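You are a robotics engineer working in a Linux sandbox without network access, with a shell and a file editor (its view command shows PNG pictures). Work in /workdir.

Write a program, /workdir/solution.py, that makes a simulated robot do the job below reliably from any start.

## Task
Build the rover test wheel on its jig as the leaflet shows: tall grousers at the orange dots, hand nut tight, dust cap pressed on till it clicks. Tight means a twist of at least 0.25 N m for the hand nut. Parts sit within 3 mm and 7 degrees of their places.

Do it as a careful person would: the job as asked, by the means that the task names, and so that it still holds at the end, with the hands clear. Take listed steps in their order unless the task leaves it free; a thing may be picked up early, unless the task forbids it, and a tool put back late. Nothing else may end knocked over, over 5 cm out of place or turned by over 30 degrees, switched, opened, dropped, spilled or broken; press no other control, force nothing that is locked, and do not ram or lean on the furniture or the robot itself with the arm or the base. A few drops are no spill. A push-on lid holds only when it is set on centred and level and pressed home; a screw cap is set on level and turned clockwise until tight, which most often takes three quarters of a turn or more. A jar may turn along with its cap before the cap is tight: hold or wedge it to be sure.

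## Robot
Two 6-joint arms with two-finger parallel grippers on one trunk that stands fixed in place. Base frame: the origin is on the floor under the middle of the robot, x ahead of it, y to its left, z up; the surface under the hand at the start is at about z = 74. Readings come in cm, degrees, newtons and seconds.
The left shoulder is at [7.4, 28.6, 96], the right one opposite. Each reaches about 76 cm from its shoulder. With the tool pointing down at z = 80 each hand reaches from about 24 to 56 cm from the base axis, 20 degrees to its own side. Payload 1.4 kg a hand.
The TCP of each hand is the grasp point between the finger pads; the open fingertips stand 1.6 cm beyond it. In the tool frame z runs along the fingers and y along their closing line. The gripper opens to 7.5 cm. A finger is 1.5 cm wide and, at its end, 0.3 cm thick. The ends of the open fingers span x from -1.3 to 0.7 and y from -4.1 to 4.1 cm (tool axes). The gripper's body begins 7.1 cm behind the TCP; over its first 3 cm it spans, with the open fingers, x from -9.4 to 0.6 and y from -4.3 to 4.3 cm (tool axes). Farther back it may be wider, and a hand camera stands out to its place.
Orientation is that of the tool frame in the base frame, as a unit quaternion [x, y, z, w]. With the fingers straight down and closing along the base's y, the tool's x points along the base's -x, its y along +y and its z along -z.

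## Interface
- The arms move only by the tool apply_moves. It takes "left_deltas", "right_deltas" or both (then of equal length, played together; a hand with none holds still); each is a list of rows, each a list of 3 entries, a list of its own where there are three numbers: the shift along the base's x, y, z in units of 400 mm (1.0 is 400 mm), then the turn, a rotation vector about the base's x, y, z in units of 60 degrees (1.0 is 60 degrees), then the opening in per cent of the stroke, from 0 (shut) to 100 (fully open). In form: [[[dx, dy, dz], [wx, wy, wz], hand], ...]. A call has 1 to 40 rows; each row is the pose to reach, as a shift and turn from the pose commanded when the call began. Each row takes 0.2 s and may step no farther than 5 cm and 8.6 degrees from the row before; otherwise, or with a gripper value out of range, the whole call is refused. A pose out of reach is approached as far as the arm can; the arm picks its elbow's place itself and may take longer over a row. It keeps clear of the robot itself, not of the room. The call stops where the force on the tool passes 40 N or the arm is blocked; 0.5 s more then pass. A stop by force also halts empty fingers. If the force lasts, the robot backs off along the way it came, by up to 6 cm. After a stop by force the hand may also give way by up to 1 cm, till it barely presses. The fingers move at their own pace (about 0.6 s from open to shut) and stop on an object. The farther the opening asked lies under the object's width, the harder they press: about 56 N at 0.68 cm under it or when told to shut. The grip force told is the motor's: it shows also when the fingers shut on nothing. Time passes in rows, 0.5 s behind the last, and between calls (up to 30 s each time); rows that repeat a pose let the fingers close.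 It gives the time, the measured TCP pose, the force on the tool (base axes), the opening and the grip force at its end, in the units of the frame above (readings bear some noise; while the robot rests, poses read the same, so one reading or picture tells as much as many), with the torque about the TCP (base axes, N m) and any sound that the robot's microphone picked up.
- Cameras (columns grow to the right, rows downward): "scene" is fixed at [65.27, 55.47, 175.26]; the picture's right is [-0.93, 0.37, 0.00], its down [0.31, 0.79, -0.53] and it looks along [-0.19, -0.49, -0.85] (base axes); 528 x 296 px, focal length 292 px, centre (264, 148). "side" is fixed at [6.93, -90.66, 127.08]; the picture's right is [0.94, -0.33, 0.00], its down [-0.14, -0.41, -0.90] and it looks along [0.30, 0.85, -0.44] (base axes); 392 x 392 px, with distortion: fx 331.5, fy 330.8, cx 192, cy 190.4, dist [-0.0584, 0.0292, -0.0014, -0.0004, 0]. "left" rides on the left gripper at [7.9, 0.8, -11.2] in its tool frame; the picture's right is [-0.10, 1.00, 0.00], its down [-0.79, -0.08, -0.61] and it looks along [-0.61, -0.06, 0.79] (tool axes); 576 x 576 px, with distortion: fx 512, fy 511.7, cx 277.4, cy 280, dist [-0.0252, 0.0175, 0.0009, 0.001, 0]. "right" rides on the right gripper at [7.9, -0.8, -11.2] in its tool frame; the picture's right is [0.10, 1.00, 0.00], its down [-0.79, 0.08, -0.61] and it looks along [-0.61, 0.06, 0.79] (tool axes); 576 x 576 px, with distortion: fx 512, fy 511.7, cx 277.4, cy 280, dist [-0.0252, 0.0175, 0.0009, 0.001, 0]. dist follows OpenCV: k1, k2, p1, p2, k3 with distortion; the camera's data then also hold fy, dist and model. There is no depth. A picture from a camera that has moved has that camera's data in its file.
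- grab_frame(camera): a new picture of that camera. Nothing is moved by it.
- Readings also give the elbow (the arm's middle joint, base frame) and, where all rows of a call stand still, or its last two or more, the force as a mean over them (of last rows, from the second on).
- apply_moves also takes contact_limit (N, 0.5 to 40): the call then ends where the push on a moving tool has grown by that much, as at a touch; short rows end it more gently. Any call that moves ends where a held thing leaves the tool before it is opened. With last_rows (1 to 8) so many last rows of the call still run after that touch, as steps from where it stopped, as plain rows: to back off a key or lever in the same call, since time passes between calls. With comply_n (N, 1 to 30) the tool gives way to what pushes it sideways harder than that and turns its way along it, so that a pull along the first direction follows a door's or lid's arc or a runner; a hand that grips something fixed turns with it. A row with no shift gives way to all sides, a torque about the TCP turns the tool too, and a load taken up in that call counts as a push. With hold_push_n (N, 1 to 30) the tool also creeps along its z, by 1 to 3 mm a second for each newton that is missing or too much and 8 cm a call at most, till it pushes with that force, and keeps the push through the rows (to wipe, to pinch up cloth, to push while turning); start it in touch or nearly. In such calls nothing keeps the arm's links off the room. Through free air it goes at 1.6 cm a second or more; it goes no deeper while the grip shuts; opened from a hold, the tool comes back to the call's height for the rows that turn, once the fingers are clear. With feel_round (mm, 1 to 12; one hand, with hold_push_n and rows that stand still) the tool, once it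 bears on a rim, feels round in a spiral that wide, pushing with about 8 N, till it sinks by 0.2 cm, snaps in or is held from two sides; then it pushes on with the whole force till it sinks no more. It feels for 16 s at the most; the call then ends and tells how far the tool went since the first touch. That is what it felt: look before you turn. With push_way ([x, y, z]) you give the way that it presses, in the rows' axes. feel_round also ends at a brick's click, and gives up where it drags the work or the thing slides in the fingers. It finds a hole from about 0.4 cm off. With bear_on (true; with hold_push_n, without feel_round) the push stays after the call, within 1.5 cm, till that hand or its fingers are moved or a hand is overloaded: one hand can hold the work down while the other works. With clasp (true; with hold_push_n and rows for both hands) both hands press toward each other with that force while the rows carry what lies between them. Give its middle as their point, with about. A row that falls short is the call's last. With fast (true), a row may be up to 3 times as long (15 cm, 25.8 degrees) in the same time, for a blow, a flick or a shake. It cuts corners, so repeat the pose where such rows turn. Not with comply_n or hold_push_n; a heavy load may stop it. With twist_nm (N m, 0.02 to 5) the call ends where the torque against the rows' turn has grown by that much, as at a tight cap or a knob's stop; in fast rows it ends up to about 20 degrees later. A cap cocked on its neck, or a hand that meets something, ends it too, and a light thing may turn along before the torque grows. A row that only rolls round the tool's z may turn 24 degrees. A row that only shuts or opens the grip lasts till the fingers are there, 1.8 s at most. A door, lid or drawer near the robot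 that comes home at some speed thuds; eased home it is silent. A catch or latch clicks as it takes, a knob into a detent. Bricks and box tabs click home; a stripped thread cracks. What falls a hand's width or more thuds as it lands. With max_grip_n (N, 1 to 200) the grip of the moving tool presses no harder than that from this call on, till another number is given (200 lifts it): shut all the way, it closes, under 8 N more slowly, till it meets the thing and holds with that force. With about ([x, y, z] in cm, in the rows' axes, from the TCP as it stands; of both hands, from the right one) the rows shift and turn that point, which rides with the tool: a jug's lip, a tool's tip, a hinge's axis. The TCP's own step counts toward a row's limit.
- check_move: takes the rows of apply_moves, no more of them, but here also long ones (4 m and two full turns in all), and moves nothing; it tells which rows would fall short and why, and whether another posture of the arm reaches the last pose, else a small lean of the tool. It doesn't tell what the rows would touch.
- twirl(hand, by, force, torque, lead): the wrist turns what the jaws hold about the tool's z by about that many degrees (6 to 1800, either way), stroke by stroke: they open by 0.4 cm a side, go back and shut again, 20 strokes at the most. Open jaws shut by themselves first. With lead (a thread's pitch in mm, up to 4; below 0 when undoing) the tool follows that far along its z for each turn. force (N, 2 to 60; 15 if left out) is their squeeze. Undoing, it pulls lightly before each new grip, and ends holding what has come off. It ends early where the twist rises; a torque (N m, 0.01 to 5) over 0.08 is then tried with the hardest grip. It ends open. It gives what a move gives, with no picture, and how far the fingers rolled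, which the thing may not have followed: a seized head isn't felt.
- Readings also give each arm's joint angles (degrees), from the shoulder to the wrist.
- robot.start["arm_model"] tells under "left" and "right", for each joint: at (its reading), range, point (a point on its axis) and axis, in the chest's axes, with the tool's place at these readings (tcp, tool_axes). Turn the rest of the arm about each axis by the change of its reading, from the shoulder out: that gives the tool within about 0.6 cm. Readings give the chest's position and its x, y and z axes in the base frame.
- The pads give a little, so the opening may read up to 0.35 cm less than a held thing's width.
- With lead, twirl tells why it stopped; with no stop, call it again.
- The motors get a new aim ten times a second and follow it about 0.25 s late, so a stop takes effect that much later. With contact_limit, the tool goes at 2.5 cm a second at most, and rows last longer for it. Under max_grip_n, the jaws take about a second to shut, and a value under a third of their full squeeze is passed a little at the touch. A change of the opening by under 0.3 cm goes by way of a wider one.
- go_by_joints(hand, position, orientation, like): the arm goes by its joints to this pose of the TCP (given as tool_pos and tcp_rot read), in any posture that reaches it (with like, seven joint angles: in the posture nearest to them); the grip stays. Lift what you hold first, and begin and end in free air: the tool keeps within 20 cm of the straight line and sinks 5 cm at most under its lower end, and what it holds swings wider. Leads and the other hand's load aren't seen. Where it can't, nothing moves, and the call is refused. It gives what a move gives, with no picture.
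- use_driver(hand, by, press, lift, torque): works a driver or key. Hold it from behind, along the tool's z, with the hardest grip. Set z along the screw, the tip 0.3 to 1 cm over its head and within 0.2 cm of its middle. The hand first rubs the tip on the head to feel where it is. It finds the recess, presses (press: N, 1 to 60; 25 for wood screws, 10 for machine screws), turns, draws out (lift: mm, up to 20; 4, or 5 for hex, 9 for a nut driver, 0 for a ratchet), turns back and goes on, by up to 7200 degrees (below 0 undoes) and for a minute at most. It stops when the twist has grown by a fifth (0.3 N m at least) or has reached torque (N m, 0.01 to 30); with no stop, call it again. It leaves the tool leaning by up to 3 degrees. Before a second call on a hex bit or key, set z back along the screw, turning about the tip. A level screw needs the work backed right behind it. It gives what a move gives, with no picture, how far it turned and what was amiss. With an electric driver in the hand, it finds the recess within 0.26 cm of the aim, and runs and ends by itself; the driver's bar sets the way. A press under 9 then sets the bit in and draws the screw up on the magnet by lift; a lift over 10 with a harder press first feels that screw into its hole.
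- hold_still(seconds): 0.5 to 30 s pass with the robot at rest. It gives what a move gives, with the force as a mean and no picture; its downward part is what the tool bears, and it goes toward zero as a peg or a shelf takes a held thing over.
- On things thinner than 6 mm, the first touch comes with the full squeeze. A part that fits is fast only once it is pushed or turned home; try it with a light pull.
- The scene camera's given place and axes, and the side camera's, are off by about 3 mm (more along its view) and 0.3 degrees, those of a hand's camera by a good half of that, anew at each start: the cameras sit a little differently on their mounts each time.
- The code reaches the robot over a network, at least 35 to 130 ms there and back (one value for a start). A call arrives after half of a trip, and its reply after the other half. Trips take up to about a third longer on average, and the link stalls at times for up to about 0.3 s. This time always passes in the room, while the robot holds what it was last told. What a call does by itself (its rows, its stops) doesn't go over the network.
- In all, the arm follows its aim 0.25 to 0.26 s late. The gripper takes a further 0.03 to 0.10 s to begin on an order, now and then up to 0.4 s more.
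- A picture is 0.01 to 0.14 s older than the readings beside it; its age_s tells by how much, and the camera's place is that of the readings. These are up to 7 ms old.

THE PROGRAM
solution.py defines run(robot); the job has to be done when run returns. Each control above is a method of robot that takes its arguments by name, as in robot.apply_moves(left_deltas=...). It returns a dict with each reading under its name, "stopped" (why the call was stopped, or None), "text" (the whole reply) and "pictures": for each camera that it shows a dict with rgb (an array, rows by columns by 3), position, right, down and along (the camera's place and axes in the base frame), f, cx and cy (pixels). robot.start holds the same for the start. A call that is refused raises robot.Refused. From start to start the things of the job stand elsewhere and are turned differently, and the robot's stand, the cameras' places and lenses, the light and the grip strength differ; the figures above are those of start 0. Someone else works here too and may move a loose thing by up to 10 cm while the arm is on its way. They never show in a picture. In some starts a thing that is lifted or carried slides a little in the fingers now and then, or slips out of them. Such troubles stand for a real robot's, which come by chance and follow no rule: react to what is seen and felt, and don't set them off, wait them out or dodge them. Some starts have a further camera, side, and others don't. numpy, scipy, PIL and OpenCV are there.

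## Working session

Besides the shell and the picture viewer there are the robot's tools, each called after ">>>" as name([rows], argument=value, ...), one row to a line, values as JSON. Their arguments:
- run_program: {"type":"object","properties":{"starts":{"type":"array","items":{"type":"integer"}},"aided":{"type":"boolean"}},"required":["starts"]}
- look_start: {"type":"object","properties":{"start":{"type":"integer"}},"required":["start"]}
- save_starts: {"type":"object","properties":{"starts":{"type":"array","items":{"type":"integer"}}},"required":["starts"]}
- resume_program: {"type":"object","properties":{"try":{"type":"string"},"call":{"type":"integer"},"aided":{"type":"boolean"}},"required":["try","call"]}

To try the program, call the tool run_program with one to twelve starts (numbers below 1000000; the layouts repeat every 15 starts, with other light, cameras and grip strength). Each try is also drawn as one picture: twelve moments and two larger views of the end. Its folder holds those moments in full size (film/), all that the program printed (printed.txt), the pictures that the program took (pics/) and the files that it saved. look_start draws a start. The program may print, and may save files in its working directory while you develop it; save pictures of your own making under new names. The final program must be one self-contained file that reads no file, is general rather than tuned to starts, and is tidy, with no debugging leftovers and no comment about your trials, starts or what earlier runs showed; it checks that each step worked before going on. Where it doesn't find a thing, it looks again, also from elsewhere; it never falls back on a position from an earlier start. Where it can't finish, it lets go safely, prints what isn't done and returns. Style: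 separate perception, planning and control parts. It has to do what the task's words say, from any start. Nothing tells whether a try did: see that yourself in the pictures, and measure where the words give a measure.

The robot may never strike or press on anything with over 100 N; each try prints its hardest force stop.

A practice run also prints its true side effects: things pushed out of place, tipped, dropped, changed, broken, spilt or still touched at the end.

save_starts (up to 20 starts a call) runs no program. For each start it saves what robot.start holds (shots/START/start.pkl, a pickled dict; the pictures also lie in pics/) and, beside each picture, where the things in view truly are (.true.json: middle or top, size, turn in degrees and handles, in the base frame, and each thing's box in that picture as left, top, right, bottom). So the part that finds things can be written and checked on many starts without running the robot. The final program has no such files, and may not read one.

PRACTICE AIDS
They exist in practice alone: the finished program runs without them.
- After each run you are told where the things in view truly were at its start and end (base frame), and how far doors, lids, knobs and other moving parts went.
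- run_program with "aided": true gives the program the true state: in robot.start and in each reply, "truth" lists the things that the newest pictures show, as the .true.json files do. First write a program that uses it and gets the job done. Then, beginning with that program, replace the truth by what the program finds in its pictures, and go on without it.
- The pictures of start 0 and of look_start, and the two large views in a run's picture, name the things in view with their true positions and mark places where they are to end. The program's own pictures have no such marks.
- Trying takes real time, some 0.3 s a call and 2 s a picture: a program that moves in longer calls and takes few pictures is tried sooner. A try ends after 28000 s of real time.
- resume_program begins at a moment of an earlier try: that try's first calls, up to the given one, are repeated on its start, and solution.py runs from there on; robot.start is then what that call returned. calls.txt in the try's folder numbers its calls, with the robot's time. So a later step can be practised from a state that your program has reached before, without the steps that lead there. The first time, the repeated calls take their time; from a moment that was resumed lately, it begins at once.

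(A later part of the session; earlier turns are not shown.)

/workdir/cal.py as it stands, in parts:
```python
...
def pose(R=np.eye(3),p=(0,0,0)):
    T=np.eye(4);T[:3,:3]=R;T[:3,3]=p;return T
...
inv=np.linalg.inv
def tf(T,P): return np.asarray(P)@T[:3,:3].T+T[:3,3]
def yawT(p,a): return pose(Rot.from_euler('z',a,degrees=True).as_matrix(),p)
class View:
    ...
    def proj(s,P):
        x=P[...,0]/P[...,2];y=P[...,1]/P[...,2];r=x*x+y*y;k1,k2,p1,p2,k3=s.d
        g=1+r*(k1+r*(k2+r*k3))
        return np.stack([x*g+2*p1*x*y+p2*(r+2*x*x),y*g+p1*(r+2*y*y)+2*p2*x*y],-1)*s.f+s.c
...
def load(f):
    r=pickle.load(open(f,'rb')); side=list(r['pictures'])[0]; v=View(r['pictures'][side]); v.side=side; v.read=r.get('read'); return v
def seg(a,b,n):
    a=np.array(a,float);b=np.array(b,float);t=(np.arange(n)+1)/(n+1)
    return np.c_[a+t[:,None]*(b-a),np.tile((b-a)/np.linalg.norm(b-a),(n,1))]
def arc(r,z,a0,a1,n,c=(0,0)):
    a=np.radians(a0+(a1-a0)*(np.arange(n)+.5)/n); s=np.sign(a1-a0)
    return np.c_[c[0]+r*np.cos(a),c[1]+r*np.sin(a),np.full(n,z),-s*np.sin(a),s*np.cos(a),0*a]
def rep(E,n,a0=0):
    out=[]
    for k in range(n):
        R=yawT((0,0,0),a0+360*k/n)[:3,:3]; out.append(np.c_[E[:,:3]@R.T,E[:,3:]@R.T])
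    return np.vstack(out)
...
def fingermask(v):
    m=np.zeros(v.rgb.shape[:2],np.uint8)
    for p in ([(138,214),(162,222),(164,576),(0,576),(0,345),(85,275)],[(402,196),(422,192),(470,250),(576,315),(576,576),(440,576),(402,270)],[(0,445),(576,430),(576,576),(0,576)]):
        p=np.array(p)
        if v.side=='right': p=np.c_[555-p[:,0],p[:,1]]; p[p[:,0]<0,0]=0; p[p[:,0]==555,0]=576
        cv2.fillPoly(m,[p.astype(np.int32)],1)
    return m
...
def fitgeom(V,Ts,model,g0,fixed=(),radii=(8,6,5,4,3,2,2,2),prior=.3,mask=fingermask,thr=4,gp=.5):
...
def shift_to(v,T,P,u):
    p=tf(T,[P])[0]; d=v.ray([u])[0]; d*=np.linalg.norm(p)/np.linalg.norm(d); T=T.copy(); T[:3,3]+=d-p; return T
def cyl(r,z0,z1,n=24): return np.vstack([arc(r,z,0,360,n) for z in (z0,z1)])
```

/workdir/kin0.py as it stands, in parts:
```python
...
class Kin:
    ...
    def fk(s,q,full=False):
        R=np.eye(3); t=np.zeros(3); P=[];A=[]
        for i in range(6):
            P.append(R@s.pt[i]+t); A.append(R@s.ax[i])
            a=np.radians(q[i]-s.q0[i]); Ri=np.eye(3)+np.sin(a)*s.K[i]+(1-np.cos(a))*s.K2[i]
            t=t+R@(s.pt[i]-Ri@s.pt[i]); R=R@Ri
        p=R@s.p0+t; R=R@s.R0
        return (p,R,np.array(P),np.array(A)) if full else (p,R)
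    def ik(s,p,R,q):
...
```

```bash
cd /workdir; cat > m_err.py <<'E'
from cal import *
from kin0 import Kin,J
import sys,glob
def penta(ap,z,n): return rep(seg((ap,-ap*.7265,z),(ap,ap*.7265,z),n),5)
def pverts(ap,z): return rep(np.array([[ap,ap*.7265,z,0,0,1.]]),5)
occ=[np.vstack([pverts(1.38,2),pverts(1.38,9.17),pverts(1.22,9.55)]),cyl(2.48,0,3.58),cyl(.48,5,13.3)]
def jig(g,cam,k):
    a=np.arctan2(cam[1],cam[0]); b=np.arccos(.5/np.hypot(*cam[:2]))
    stud=np.vstack([seg((.5*np.cos(a+s*b),.5*np.sin(a+s*b),10.4),(.5*np.cos(a+s*b),.5*np.sin(a+s*b),13.2),8) for s in (1,-1)])
    L=(.33,.33,.33)
    return [(arc(8,.8,0,360,90),None),(rep(arc(.495,1.04,0,360,10,(6.2,0)),5),L),(arc(2.5,3.6,0,360,40),L),(rep(seg((1.39,1.01,3.6),(1.39,1.01,9.17),8),5),None),(penta(1.226,9.56,5),None),(stud,None),(arc(.4,13.4,0,360,12),None),(penta(1.39,3.6,4),None)],occ
import io,contextlib
for run,jp in (('006_start0',(45.4,-2,75)),('006_start2',(55.4,-7,75))):
    W=yawT(jp,0); out=[]
    for f in sorted(glob.glob(f'runs/{run}/v*.pkl')):
        v=load(f); T=inv(v.T)@W
        gx=np.stack([cv2.Sobel(v.im[...,c],cv2.CV_32F,1,0) for c in range(3)],-1); gy=np.stack([cv2.Sobel(v.im[...,c],cv2.CV_32F,0,1) for c in range(3)],-1)
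        mag=cv2.GaussianBlur(np.minimum(np.sqrt((gx**2+gy**2).sum(2)),120)*(1-cv2.dilate(fingermask(v),np.ones((7,7)))),(0,0),2)
        E=np.vstack([e for e,_ in jig(0,inv(T)[:3,3],0)[0][:3]]); u=v.proj(tf(T,E[:,:3])); best=(0,)
        P=np.pad(mag,400)
        for dx in range(-60,61,2):
            for dy in range(-60,61,2):
                q=np.clip((u+[dx,dy]).round().astype(int)+400,0,1375); sc=P[q[:,1],q[:,0]].sum()
                if sc>best[0]: best=(sc,dx,dy)
        T=shift_to(v,T,(0,0,1),v.proj(tf(T,[[0,0,1]]))[0]+best[1:])
        with contextlib.redirect_stdout(io.StringIO()) as s: g,Ts,pts=fitgeom([v],[T],jig,dict(a=0),radii=(12,10,8,6,4,3,2,2,2),prior=.1)
        out.append((v.side,v.read,v.T,Ts[0],s.getvalue().split()[:2]))
    pickle.dump(out,open(f'err_{run}.pkl','wb')); print([o[4] for o in out])
E
python3 m_err.py; python3 - <<'E'
import pickle,numpy as np
from kin0 import *
np.set_printoptions(precision=2,suppress=True,linewidth=170)
log=pickle.load(open('runs/006_start0/log.pkl','rb')); K=Kin(pickle.load(open('shots/0/start.pkl','rb')),'left')
for p,R,r in log[:32]:
    q=np.array(r['left_joint angles'])[J]; qc,_=K.ik(p,R,q)
    print(p-log[15][0],np.array(r['left_tool_pos'])-log[15][0],qc-q)
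E
```

```text
[['0.093', '254'], ['0.103', '239'], ['0.118', '238'], ['0.117', '255'], ['0.122', '235'], ['0.11', '259'], ['0.106', '247'], ['0.109', '239'], ['0.121', '237'], ['0.12', '241'], ['0.117', '220'], ['0.174', '245'], ['0.086', '238'], ['0.121', '239'], ['0.127', '224'], ['0.145', '215'], ['0.12', '225'], ['0.096', '224'], ['0.101', '221'], ['0.13', '221'], ['0.121', '223'], ['0.132', '261'], ['0.132', '240'], ['0.117', '261'], ['0.39', '211'], ['0.131', '236'], ['0.098', '232'], ['0.094', '259'], ['0.111', '227'], ['0.117', '248'], ['0.153', '235'], ['0.103', '251'], ['0.121', '256'], ['0.095', '236'], ['0.099', '237']]
[['0.14', '248'], ['0.162', '236'], ['0.186', '236'], ['0.141', '249'], ['0.144', '231'], ['0.168', '252'], ['0.141', '243'], ['0.143', '237'], ['0.16', '236'], ['0.194', '211'], ['0.18', '244'], ['0.205', '234'], ['0.14', '232'], ['0.221', '234'], ['0.173', '215'], ['0.162', '213'], ['0.162', '220'], ['0.186', '221'], ['0.14', '217'], ['0.145', '213'], ['0.173', '221'], ['0.13', '257'], ['0.131', '253'], ['0.097', '241'], ['0.134', '240'], ['0.102', '260'], ['0.379', '256'], ['0.142', '254'], ['0.105', '236'], ['0.12', '240'], ['0.108', '264'], ['0.104', '241'], ['0.123', '256'], ['0.114', '236'], ['0.117', '237']]
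[0.1 0.  0. ] [-0.05 -0.04 -0.3 ] [-0.25 -0.02 -0.66  0.48 -0.24 -0.18]
[0.2 0.  0. ] [ 0.   -0.01 -0.34] [-0.14  0.15 -0.92  0.56 -0.08 -0.17]
[0.3 0.  0. ] [ 0.09 -0.1  -0.1 ] [-0.23  0.23 -0.59  0.34 -0.01 -0.25]
[0.4 0.  0. ] [ 0.24 -0.08 -0.01] [-0.12  0.4  -0.65  0.42 -0.04 -0.23]
[0.5 0.  0. ] [ 0.24 -0.08 -0.01] [-0.2   0.58 -0.91  0.5  -0.08 -0.31]
[0.6 0.  0. ] [ 0.4  -0.12  0.04] [-0.29  0.46 -0.58  0.38 -0.11 -0.4 ]
[0.5 0.  0. ] [ 0.4  -0.13  0.06] [-0.2   0.28 -0.32  0.3  -0.08 -0.31]
[0.4 0.  0. ] [ 0.39 -0.13  0.07] [-0.12  0.11 -0.06  0.13 -0.04 -0.23]
[0.3 0.  0. ] [ 0.37 -0.08  0.03] [-0.03 -0.07  0.1   0.05 -0.01 -0.15]
[0.2 0.  0. ] [ 0.11 -0.07 -0.25] [-0.14 -0.24 -0.13  0.07  0.02 -0.06]
[0.1 0.  0. ] [ 0.08 -0.03 -0.2 ] [-0.05 -0.22 -0.07  0.09  0.05  0.02]
[0. 0. 0.] [ 0.08 -0.03 -0.22] [ 0.04 -0.39  0.18 -0.09  0.09  0.1 ]
[-0.1  0.   0. ] [-0.12  0.02 -0.19] [ 0.03 -0.36  0.14 -0.17  0.12  0.09]
[-0.2  0.   0. ] [-0.18  0.01 -0.29] [ 0.12 -0.44 -0.    0.05  0.15  0.07]
[-0.3  0.   0. ] [-0.28  0.05 -0.25] [ 0.11 -0.41 -0.05 -0.02  0.19  0.16]
[0. 0. 0.] [-0.2   0.12 -0.31] [-0.06  0.1  -0.81  0.2   0.09 -0.1 ]
[0.  0.1 0. ] [-0.17  0.15 -0.28] [-0.06 -0.05 -0.58  0.22  0.05 -0.19]
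[0.  0.2 0. ] [-0.15  0.21 -0.3 ] [-0.06 -0.2  -0.35  0.04  0.01 -0.19]
[0.  0.3 0. ] [-0.14  0.22 -0.28] [-0.16 -0.36 -0.12  0.06 -0.02 -0.28]
[0.  0.4 0. ] [-0.1   0.31 -0.23] [-0.17 -0.31  0.01 -0.02 -0.06 -0.28]
[0.  0.5 0. ] [-0.08  0.38 -0.24] [-0.17 -0.37  0.04 -0.11 -0.1  -0.28]
[0.  0.6 0. ] [-0.1   0.55 -0.2 ] [-0.07 -0.32 -0.03 -0.19 -0.14 -0.27]
[0.  0.5 0. ] [-0.11  0.53 -0.21] [-0.07 -0.17 -0.16 -0.11 -0.1  -0.18]
[0.  0.4 0. ] [-0.14  0.49 -0.19] [ 0.03 -0.01 -0.39 -0.03 -0.06 -0.08]
[0.  0.3 0. ] [-0.09  0.39 -0.14] [ 0.04  0.14 -0.42  0.05 -0.02 -0.08]
[0.  0.2 0. ] [-0.09  0.38 -0.13] [ 0.14  0.29 -0.64  0.14  0.01  0.01]
[0.  0.1 0. ] [0.02 0.22 0.07] [ 0.14  0.35 -0.48  0.22  0.05  0.11]
[0. 0. 0.] [-0.05  0.14  0.05] [ 0.14  0.51 -0.71  0.3   0.09  0.1 ]
[ 0.  -0.1  0. ] [0.01 0.05 0.05] [ 0.25  0.46 -0.54  0.39  0.13  0.2 ]
[ 0.  -0.2  0. ] [-0.06 -0.14  0.06] [ 0.05  0.52 -0.68  0.47  0.16  0.09]
[ 0.  -0.3  0. ] [ 0.   -0.25  0.07] [ 0.15  0.28 -0.42  0.36  0.2   0.09]
[0. 0. 0.] [-0.01 -0.12 -0.02] [-0.06 -0.09  0.08  0.11  0.09 -0.1 ]
```

```bash
cd /workdir; cat > m_err2.py <<'E'
from cal import *
from kin0 import Kin,J
import sys
def grav(K,q):
    p,R,P,A=K.fk(q,True)
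    # point masses: elbow, wrist, hand
    pts=[(P[2],1.2,1),((P[2]+P[3])/2,.5,2),(P[3],.45,2),(P[4],.45,3),(p+R@[-4.4,0,-12],1.0,5)]
    return np.array([sum(m*.0981*np.cross(c-P[j],[0,0,-1])@A[j] for c,m,l in pts if l>=j) for j in range(6)])
for run,s,jp in (('006_start0',0,(45.4,-2,75)),('006_start2',2,(55.4,-7,75))):
    D=pickle.load(open(f'err_{run}.pkl','rb')); st=pickle.load(open(f'shots/{s}/start.pkl','rb'))
    D=[d for d in D if float(d[4][0])<.3]
    K={x:Kin(st,x) for x in ('left','right')}
    rows=[]
    for side,read,Tc,Tj,_ in D:
        q=np.array(read[side+'_joint angles'])[J]; p,R,P,A=K[side].fk(q,True)
        Tt=pose(Rot.from_quat(read[side+'_tcp_rot']).as_matrix(),read[side+'_tool_pos'])
        true=yawT(jp,0)@inv(Tj); E=true@inv(Tc)
        e=np.r_[tf(E,[p])[0]-p,Rot.from_matrix(E[:3,:3]).as_rotvec(degrees=True)]
        Jm=np.vstack([np.cross(A,p-P).T*np.pi/180,A.T])
        rows.append((side,q,e,Jm,grav(K[side],q),p,R))
    def design(r,mode):
        side,q,e,Jm,g,p,R=r; k=0 if side=='left' else 1
        c=p-np.array(jp); B=[np.c_[[-1,0,0,0,0,0],[0,-1,0,0,0,0],[c[1]*np.pi/180,-c[0]*np.pi/180,0,0,0,-1]]]
        cols=[Jm]
        if 'g' in mode: cols.append(Jm[:,1:]*g[1:])
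        if 's' in mode: cols.append(Jm[:,4:]*np.tanh(g[4:]/.05))
        if 'c' in mode: cols.append(np.block([[R,np.zeros((3,3))],[np.zeros((3,3)),R]]))
        if 'b' in mode:
            c=p-np.array([6,30-60*k,92]); cols.append(np.block([[np.eye(3),np.cross(np.eye(3),c).T[:,:2]*np.pi/180],[np.zeros((3,3)),np.eye(3)[:,:2]]]))
        if 'k' in mode: cols.append(Jm*(q-[30,30,80,60,90,0])/57)
        X=np.hstack(cols); return np.hstack(B+([X,0*X] if k==0 else [0*X,X]))
    w=np.array([10,10,10,5,5,5.])
    for mode in ('','g','c','gc','gsc','gscb','gsck'):
        X=np.vstack([design(r,mode)*w[:,None] for r in rows]); y=np.concatenate([r[2]*w for r in rows])
        lam=np.full(X.shape[1],.7); lam[2]=30
        x=np.linalg.solve(X.T@X+np.diag(lam**2),X.T@y); res=(y-X@x).reshape(-1,6)/w
        n=(len(x)-3)//2
        print(run,mode,res.std(0))
        if mode in('gc','gsc'): print('   ',x[:3],'\n    L',x[3:3+n],'\n    R',x[3+n:])
        if mode=='gsc' and s==0:
            for r,e in zip(rows[:21],res): print(r[1],np.linalg.solve(r[3],e),e)
E
python3 m_err2.py
```

```text
006_start0  [0.066 0.099 0.084 0.118 0.172 0.164]
006_start0 g [0.067 0.092 0.061 0.136 0.122 0.167]
006_start0 c [0.057 0.078 0.078 0.11  0.131 0.152]
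006_start0 gc [0.054 0.076 0.063 0.114 0.081 0.153]
    [0.401 0.398 0.02 ] 
    L [ 0.026  0.94   0.471  0.522  2.416  0.189 -0.034 -0.122  0.568 -0.669 -0.001 -0.108  0.016  0.412 -0.111  0.173 -0.19 ] 
    R [ 0.2   -0.976  0.21  -1.322  0.457  1.372  0.067  0.043  0.716  0.43  -0.001  0.067  0.066  0.146  0.159 -0.053  1.367]
006_start0 gsc [0.053 0.078 0.063 0.105 0.083 0.152]
    [0.406 0.407 0.02 ] 
    L [ 0.014  0.915  0.479  0.528  2.442  0.183 -0.033 -0.123  0.578 -1.251 -0.001  0.119 -0.012 -0.107  0.019  0.42  -0.116  0.171 -0.184] 
    R [ 0.204 -0.955  0.199 -1.315  0.456  1.374  0.066  0.041  0.717  0.416 -0.001  0.002 -0.011  0.065  0.068  0.149  0.161 -0.052  1.369]
[ 48.7  17.9  98.7  42.1 103.3  -6.9] [-0.217 -0.233  0.449 -0.326 -0.139 -0.072] [ 0.026  0.143 -0.059 -0.14   0.016  0.101]
[ 60.4  22.5  85.7  58.3 114.6  62.1] [-0.115 -0.01   0.335 -0.236  0.082 -0.046] [ 0.062  0.109 -0.142  0.139 -0.024  0.093]
[ 55.4  14.6 103.4  38.5 111.3  64. ] [ 0.087  0.029  0.138 -0.195 -0.073 -0.188] [-0.065 -0.043 -0.077  0.036  0.021 -0.277]
[45.  19.2 93.6 46.8 97.6 -2. ] [ 0.093 -0.164  0.239 -0.159  0.001 -0.003] [-0.072 -0.019 -0.001 -0.058 -0.061 -0.096]
[ 23.6  21.7  91.5  50.8  67.2 -35.4] [-0.022  0.366 -0.979  0.828  0.075  0.065] [ 0.115 -0.015  0.188  0.147  0.198  0.1  ]
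[ 41.6   3.4 110.5  39.4  90.8  12.9] [-0.241 -0.137  0.189 -0.153 -0.19  -0.229] [ 0.053  0.101 -0.006 -0.115 -0.029 -0.049]
[45.6 17.4 96.1 44.4 97.5 32.6] [-0.206 -0.094  0.124 -0.098 -0.018 -0.133] [ 0.092  0.119  0.006 -0.013 -0.059  0.078]
[44.8 11.3 98.2 47.2 94.2 45.8] [ 0.099 -0.083  0.128 -0.117  0.123 -0.13 ] [-0.03  -0.004 -0.01   0.072 -0.161 -0.169]
[ 56.9  32.4  74.2  63.9 114.   37.2] [-0.024  0.188 -0.05   0.049  0.124  0.193] [ 0.034  0.024 -0.103  0.142 -0.018  0.218]
[ 52.4  -2.8 124.6  24.9 103.9  51.7] [-0.185 -0.166  0.319 -0.294 -0.32  -0.482] [-0.009  0.082 -0.055 -0.027 -0.007 -0.382]
[38.8 24.9 90.1 44.2 89.8 67.1] [ 0.192  0.117 -0.395  0.269  0.246  0.038] [ 0.006 -0.107  0.083  0.163 -0.143 -0.069]
[ 46.2  34.   60.2  77.7 101.7 -50.3] [-0.214 -0.196  0.104 -0.047 -0.107  0.153] [ 0.047  0.125  0.076 -0.211 -0.026  0.348]
[ 38.4  31.7  70.8  65.9  88.4 -23. ] [ 0.156  0.395 -0.801  0.567  0.092  0.144] [ 0.003 -0.127  0.082  0.15   0.092  0.004]
[ 56.4  44.8  55.2  76.5 114.6  17.1] [ 0.097  0.452 -0.529  0.254  0.158  0.257] [ 0.01  -0.1   -0.096  0.138 -0.081  0.146]
[41.7 28.  81.8 48.8 94.5 10.8] [ 0.093  0.074 -0.126  0.087  0.027  0.032] [-0.03  -0.062  0.004  0.032  0.017 -0.053]
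[41.3 28.4 80.4 49.3 94.2 10.6] [ 0.208  0.049 -0.119  0.038  0.047  0.099] [-0.074 -0.142  0.023 -0.02  -0.034 -0.099]
[41.7 27.7 82.2 49.  94.2 10.8] [-0.141  0.032  0.001 -0.002 -0.039 -0.002] [ 0.063  0.074 -0.024 -0.005  0.047  0.125]
[41.  27.2 82.8 48.9 94.2 10.4] [ 0.165  0.059 -0.129  0.092  0.009  0.084] [-0.069 -0.112  0.016 -0.006  0.026 -0.084]
[41.7 28.  81.1 49.1 94.2 10.9] [-0.116 -0.002 -0.109  0.088 -0.02   0.007] [ 0.065  0.054  0.051 -0.031 -0.003  0.115]
[41.6 27.9 80.7 50.2 94.2 10.8] [ 0.055  0.072 -0.151  0.094 -0.015  0.04 ] [-0.013 -0.055  0.018 -0.013  0.027 -0.024]
[41.5 27.9 81.9 48.7 94.2 10.8] [ 0.086  0.011 -0.116  0.109 -0.011  0.051] [-0.042 -0.061  0.043 -0.021  0.02  -0.043]
006_start0 gscb [0.047 0.063 0.019 0.063 0.066 0.112]
006_start0 gsck [0.054 0.068 0.062 0.073 0.069 0.119]
006_start2  [0.089 0.132 0.058 0.104 0.163 0.121]
006_start2 g [0.09  0.133 0.056 0.1   0.147 0.121]
006_start2 c [0.062 0.07  0.048 0.068 0.107 0.118]
006_start2 gc [0.06  0.07  0.047 0.049 0.074 0.117]
    [-0.19  -0.026 -0.006] 
    L [ 0.364  0.352 -0.187  0.863  1.042  0.488  0.003 -0.024  0.798  1.201 -0.001 -0.181  0.108  0.466 -0.353 -0.19  -0.496] 
    R [-0.645  0.04  -0.118  0.786 -1.27  -1.707 -0.008  0.122  0.256  0.374  0.001 -0.    -0.364  0.3   -0.239  0.053 -1.679]
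006_start2 gsc [0.059 0.067 0.047 0.059 0.072 0.115]
    [-0.199 -0.026 -0.006] 
    L [ 0.372  0.313 -0.185  0.888  1.059  0.491  0.004 -0.024  0.796  0.521 -0.001  0.118 -0.01  -0.178  0.113  0.482 -0.368 -0.199 -0.5  ] 
    R [-0.649 -0.026 -0.108  0.804 -1.315 -1.709 -0.004  0.118  0.304 -0.51   0.001  0.187  0.022 -0.001 -0.361  0.321 -0.237  0.038 -1.682]
006_start2 gscb [0.058 0.067 0.026 0.061 0.057 0.111]
006_start2 gsck [0.058 0.065 0.048 0.063 0.057 0.108]
```

```bash
cd /workdir
python3 - <<'E'
import pickle,numpy as np,glob
from kin0 import *
np.set_printoptions(precision=2,suppress=True,linewidth=170)
for run,s,side in (('006_start0',0,'left'),('006_start0',0,'right'),('006_start2',2,'right')):
    K=Kin(pickle.load(open(f'shots/{s}/start.pkl','rb')),side); prev=None; X=[];Y=[]
    for f in sorted(glob.glob(f'runs/{run}/v*.pkl')):
        r=pickle.load(open(f,'rb'))
        if side not in r['pictures'] or (side=='left' and int(f[-6:-4])>14): continue
        p,R=r['cmd']; q=np.array(r['read'][side+'_joint angles'])[J]; qc,_=K.ik(p,R,q)
        qm,_=K.ik(np.array(r['read'][side+'_tool_pos']),Rot.from_quat(r['read'][side+'_tcp_rot']).as_matrix(),q)
        if prev is not None:
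            pb=p+(prev[0]-p)*.1; Rb=Rot.from_rotvec(.1*Rot.from_matrix(prev[1]@R.T).as_rotvec()).as_matrix()@R
            qb,_=K.ik(pb,Rb,q); X.append(qc-qb); Y.append(qc-qm)
        prev=(p,R)
    X=np.array(X);Y=np.array(Y)
    for j in range(6):
        o=np.argsort(X[:,j]); print(run,side,j+1,' '.join(f'{X[i,j]:.1f}:{Y[i,j]:.2f}' for i in o))
E
```

```text
006_start0 left 1 -2.0:0.06 -1.6:-0.15 -1.0:-0.07 -0.8:-0.20 -0.7:-0.19 -0.6:-0.06 -0.5:-0.17 -0.1:-0.15 0.3:-0.09 0.9:0.08 1.1:0.18 1.2:0.29 1.6:0.18 2.2:0.11
006_start0 left 2 -3.3:-0.48 -2.8:-0.50 -1.1:-0.26 -1.1:-0.16 -0.7:-0.41 -0.7:-0.29 -0.5:-0.40 0.7:0.43 0.7:0.42 1.3:0.28 1.5:0.44 2.4:0.61 2.9:-0.08 3.1:0.77
006_start0 left 3 -4.3:-1.34 -4.1:0.17 -2.8:-0.78 -1.8:-0.66 -1.6:-0.37 -1.5:-0.28 -1.2:-0.49 0.3:0.28 0.7:0.08 1.7:0.40 1.8:0.26 1.9:-0.43 3.8:0.16 4.5:0.40
006_start0 left 4 -3.6:-0.27 -2.2:0.48 -2.0:-0.25 -1.8:-0.33 -1.0:-0.30 0.2:0.37 0.3:0.05 0.8:0.61 1.5:0.32 1.8:0.12 1.8:0.60 2.3:0.28 2.6:0.90 3.3:0.12
006_start0 left 5 -2.8:-0.09 -2.4:-0.18 -1.3:-0.45 -1.3:0.02 -0.9:-0.15 -0.8:-0.33 -0.4:-0.20 -0.3:-0.22 0.5:0.03 0.8:0.64 1.9:0.41 2.0:0.19 2.3:0.65 2.9:0.60
006_start0 left 6 -11.7:-0.38 -6.3:-0.45 -3.6:-0.12 -0.9:-0.55 -0.4:-0.12 0.2:0.25 1.4:0.41 1.6:0.14 1.7:0.19 1.9:0.06 2.8:0.48 4.2:0.30 4.9:0.20 7.3:0.54
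006_start0 right 1 -1.8:-0.01 -1.8:-0.21 -1.6:-0.06 -1.1:-0.34 -1.0:-0.08 -0.8:-0.04 -0.2:-0.11 -0.1:0.08 0.6:0.20 0.8:0.07 1.1:0.31 1.2:0.26 1.6:-0.05
006_start0 right 2 -2.1:0.17 -1.7:-0.29 -0.9:-0.32 -0.4:-0.17 -0.3:-0.33 -0.3:-0.17 0.3:0.55 0.7:0.37 1.1:0.27 1.3:0.69 1.6:1.03 2.7:0.20 3.1:0.47
006_start0 right 3 -4.9:-0.59 -3.7:-0.42 -2.4:-0.80 -1.1:-1.29 -0.9:-0.35 -0.6:-0.49 -0.2:-0.52 -0.0:-0.32 0.0:-0.07 0.3:-0.39 1.1:-0.06 1.8:0.02 4.0:0.27
006_start0 right 4 -3.5:-0.51 -1.3:0.05 0.2:0.55 0.4:0.41 0.4:0.25 0.7:0.34 0.9:0.88 1.0:0.27 1.0:0.43 1.6:1.20 2.3:0.38 2.6:0.38 3.8:0.28
006_start0 right 5 -2.3:-0.21 -2.2:-0.44 -2.2:-0.22 -1.9:-0.28 -1.1:-0.03 -1.1:-0.12 -0.2:-0.07 0.2:0.17 0.3:0.21 0.6:-0.06 1.0:0.36 1.3:0.31 2.0:0.12
006_start0 right 6 -9.5:-0.30 -9.3:-0.61 -8.7:-0.05 -6.1:-0.11 -3.2:-0.18 -2.6:-0.34 1.6:0.35 2.0:0.09 2.5:0.17 4.8:0.21 5.2:-0.07 8.1:0.23 11.2:0.32
006_start2 right 1 -1.5:-0.07 -1.4:-0.45 -1.3:-0.15 -1.1:-0.04 -0.8:-0.16 -0.8:-0.21 0.6:0.14 0.7:0.22 1.2:0.04 1.3:0.02 1.5:0.07 1.7:0.09 2.2:0.11
006_start2 right 2 -3.3:-0.22 -2.1:-0.48 -1.1:-0.38 -0.9:-0.35 -0.7:-0.03 -0.5:-0.54 0.3:0.04 0.5:0.24 0.9:0.50 1.2:0.04 2.3:0.29 2.6:0.70 4.2:0.59
006_start2 right 3 -6.8:-0.84 -3.4:-0.90 -3.3:-0.49 -1.7:-0.31 -1.3:0.23 -0.6:0.13 -0.3:-0.25 0.5:0.23 0.8:-0.40 1.3:0.77 2.1:0.20 2.5:0.24 5.8:0.21
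006_start2 right 4 -5.1:-0.51 -1.4:-0.28 -1.0:-0.18 -0.7:-0.69 -0.7:0.23 -0.2:-0.19 0.1:0.16 0.4:-0.05 1.2:-0.03 2.0:0.35 2.5:0.19 3.1:0.44 5.7:0.44
006_start2 right 5 -2.0:-0.10 -1.9:-0.31 -1.5:-0.59 -1.4:-0.34 -1.2:-0.28 -0.8:-0.33 0.8:0.33 1.1:0.21 1.8:0.26 1.8:0.39 2.3:0.04 2.7:0.34 3.2:0.29
006_start2 right 6 -9.0:-0.31 -6.9:-0.37 -5.3:-0.23 -5.1:-0.32 -3.1:-0.16 -0.5:-0.49 1.8:0.14 2.2:0.43 3.6:0.26 5.3:0.07 6.1:0.08 6.8:0.32 7.9:-0.10
```

```bash
cd /workdir && ls && cat kin0.py lib0.py && wc -l *.py
```

```text
cal.py
drumT.pkl
err_006_start0.pkl
err_006_start2.pkl
kin0.py
lib0.py
m_drum.py
m_err.py
m_err2.py
m_grip.py
m_grip2.py
m_jig.py
m_rest.py
pics
runs
shots
solution.py
start0
tile.py
v
import numpy as np, pickle
from scipy.spatial.transform import Rotation as Rot
from lib0 import *
J=[0,1,3,4,5,6]
def skew(a): return np.array([[0,-a[2],a[1]],[a[2],0,-a[0]],[-a[1],a[0],0.]])
class Kin:
    def __init__(s,start,side):
        m=start['arm_model'][side]
        c=np.array(start['chest position']); A=np.array(start['chest axes']).T
        s.q0=np.array(m['at'])[J]; s.lim=np.array(m['range'])[J]
        s.pt=np.array(m['point'])[J]@A.T+c; s.ax=np.array(m['axis'])[J]@A.T
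        s.ax/=np.linalg.norm(s.ax,axis=1)[:,None]
        s.p0=A@np.array(m['tcp'])+c; s.R0=Rot.from_matrix(A@np.array(m['tool_axes']).T).as_matrix()
        s.K=[skew(a) for a in s.ax]; s.K2=[k@k for k in s.K]
    def fk(s,q,full=False):
        R=np.eye(3); t=np.zeros(3); P=[];A=[]
        for i in range(6):
            P.append(R@s.pt[i]+t); A.append(R@s.ax[i])
            a=np.radians(q[i]-s.q0[i]); Ri=np.eye(3)+np.sin(a)*s.K[i]+(1-np.cos(a))*s.K2[i]
            t=t+R@(s.pt[i]-Ri@s.pt[i]); R=R@Ri
        p=R@s.p0+t; R=R@s.R0
        return (p,R,np.array(P),np.array(A)) if full else (p,R)
    def ik(s,p,R,q):
        q=np.array(q,float)
        for it in range(60):
            pp,RR,P,A=s.fk(q,True)
            e=np.r_[p-pp,20*Rot.from_matrix(R@RR.T).as_rotvec()]
            if np.linalg.norm(e)<0.01: return q,0
            Jm=np.vstack([np.cross(A,pp-P).T,20*A.T])
            dq=np.degrees(np.linalg.solve(Jm.T@Jm+0.5*np.eye(6),Jm.T@e))
            dq*=min(1,20/np.abs(dq).max())
            q=np.clip(q+dq,s.lim[:,0],s.lim[:,1])
        return q,np.linalg.norm(e)
if __name__=='__main__':
    st=pickle.load(open('shots/0/start.pkl','rb'))
    np.set_printoptions(precision=2,suppress=True,linewidth=150)
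    for side in ('left','right'):
        k=Kin(st,side)
        p,R,P,A=k.fk([0,0,90,0,90,0],True); print(side,p,R,P,A,sep='\n')
    for i in range(21):
        r=pickle.load(open(f'runs/003_start0/v{i:02d}.pkl','rb'))['read']
        side='left' if i<12 else 'right'
        k=Kin(st,side)
        p,R=k.fk(np.array(r[side+'_joint angles'])[J])
        print(p-r[side+'_tool_pos'],Rot.from_matrix(R@Rot.from_quat(r[side+'_tcp_rot']).as_matrix().T).as_rotvec(degrees=True))
    k=Kin(st,'right')
    for pitch in (20,0,-15,-30,-45,-60,-75,-90):
        out=[]
        for z in (76,80,85,90,95,100,105):
            ok=[]
            q=np.array([0,30,80,50,90,0.])
            for x in range(10,85):
                q2,e=k.ik(np.array([x,-30,z]),Ry(pitch)@DOWN,q)
                if e==0: ok.append(x-6)
            out.append((z,min(ok),max(ok)) if ok else None)
        print(pitch,out)
import numpy as np, cv2, pickle, math
from scipy.spatial.transform import Rotation as Rot
DOWN=np.array([[-1,0,0],[0,1,0],[0,0,-1.]])
def Rz(a): return Rot.from_euler('z',a,degrees=True).as_matrix()
def Ry(a): return Rot.from_euler('y',a,degrees=True).as_matrix()
def Rx(a): return Rot.from_euler('x',a,degrees=True).as_matrix()
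class Arm:
    def __init__(s,robot,side):
        s.r=robot; s.side=side; s.last=robot.start
        s.p,s.R=s.meas(); s.g=100
    def meas(s):
        return np.array(s.last[s.side+'_tool_pos']),Rot.from_quat(s.last[s.side+'_tcp_rot']).as_matrix()
    def go(s,p=None,R=None,g=None,step=4.0,hold=0,**kw):
        p=s.p if p is None else np.array(p,float); R=s.R if R is None else R; g=s.g if g is None else g
        d=p-s.p; w=Rot.from_matrix(R@s.R.T).as_rotvec(degrees=True)
        n=max(1,math.ceil(np.linalg.norm(d)/step),math.ceil(np.linalg.norm(w)/8))
        rows=[[list(d*k/n/40),list(w*k/n/60),g] for k in range(1,n+1)]
        rows+= [rows[-1]]*hold
        s.last=s.r.apply_moves(**{s.side+'_deltas':rows},**kw)
        s.p,s.R,s.g=p,R,g
        mp,mR=s.meas()
        print(s.side,'cmd',p.round(2),'err',(mp-p).round(2),Rot.from_matrix(mR@R.T).as_rotvec(degrees=True).round(2),'F',s.last[s.side+'_ft_force'],s.last[s.side+'_ft_torque'],'w',s.last[s.side+'_grip_width'],'t',s.last['time'],s.last['stopped'],list(s.last['pictures']))
        return s.last
    def pic(s,name,cam=None):
        r=s.r.grab_frame(camera=cam or s.side)
        p=r['pictures'][cam or s.side]
        pickle.dump(r,open(name+'.pkl','wb'))
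        return r
  101 cal.py
   56 kin0.py
   28 lib0.py
   54 m_drum.py
   28 m_err.py
   41 m_err2.py
   15 m_grip.py
   29 m_grip2.py
   49 m_jig.py
   40 m_rest.py
   88 solution.py
   12 tile.py
  541 total
```

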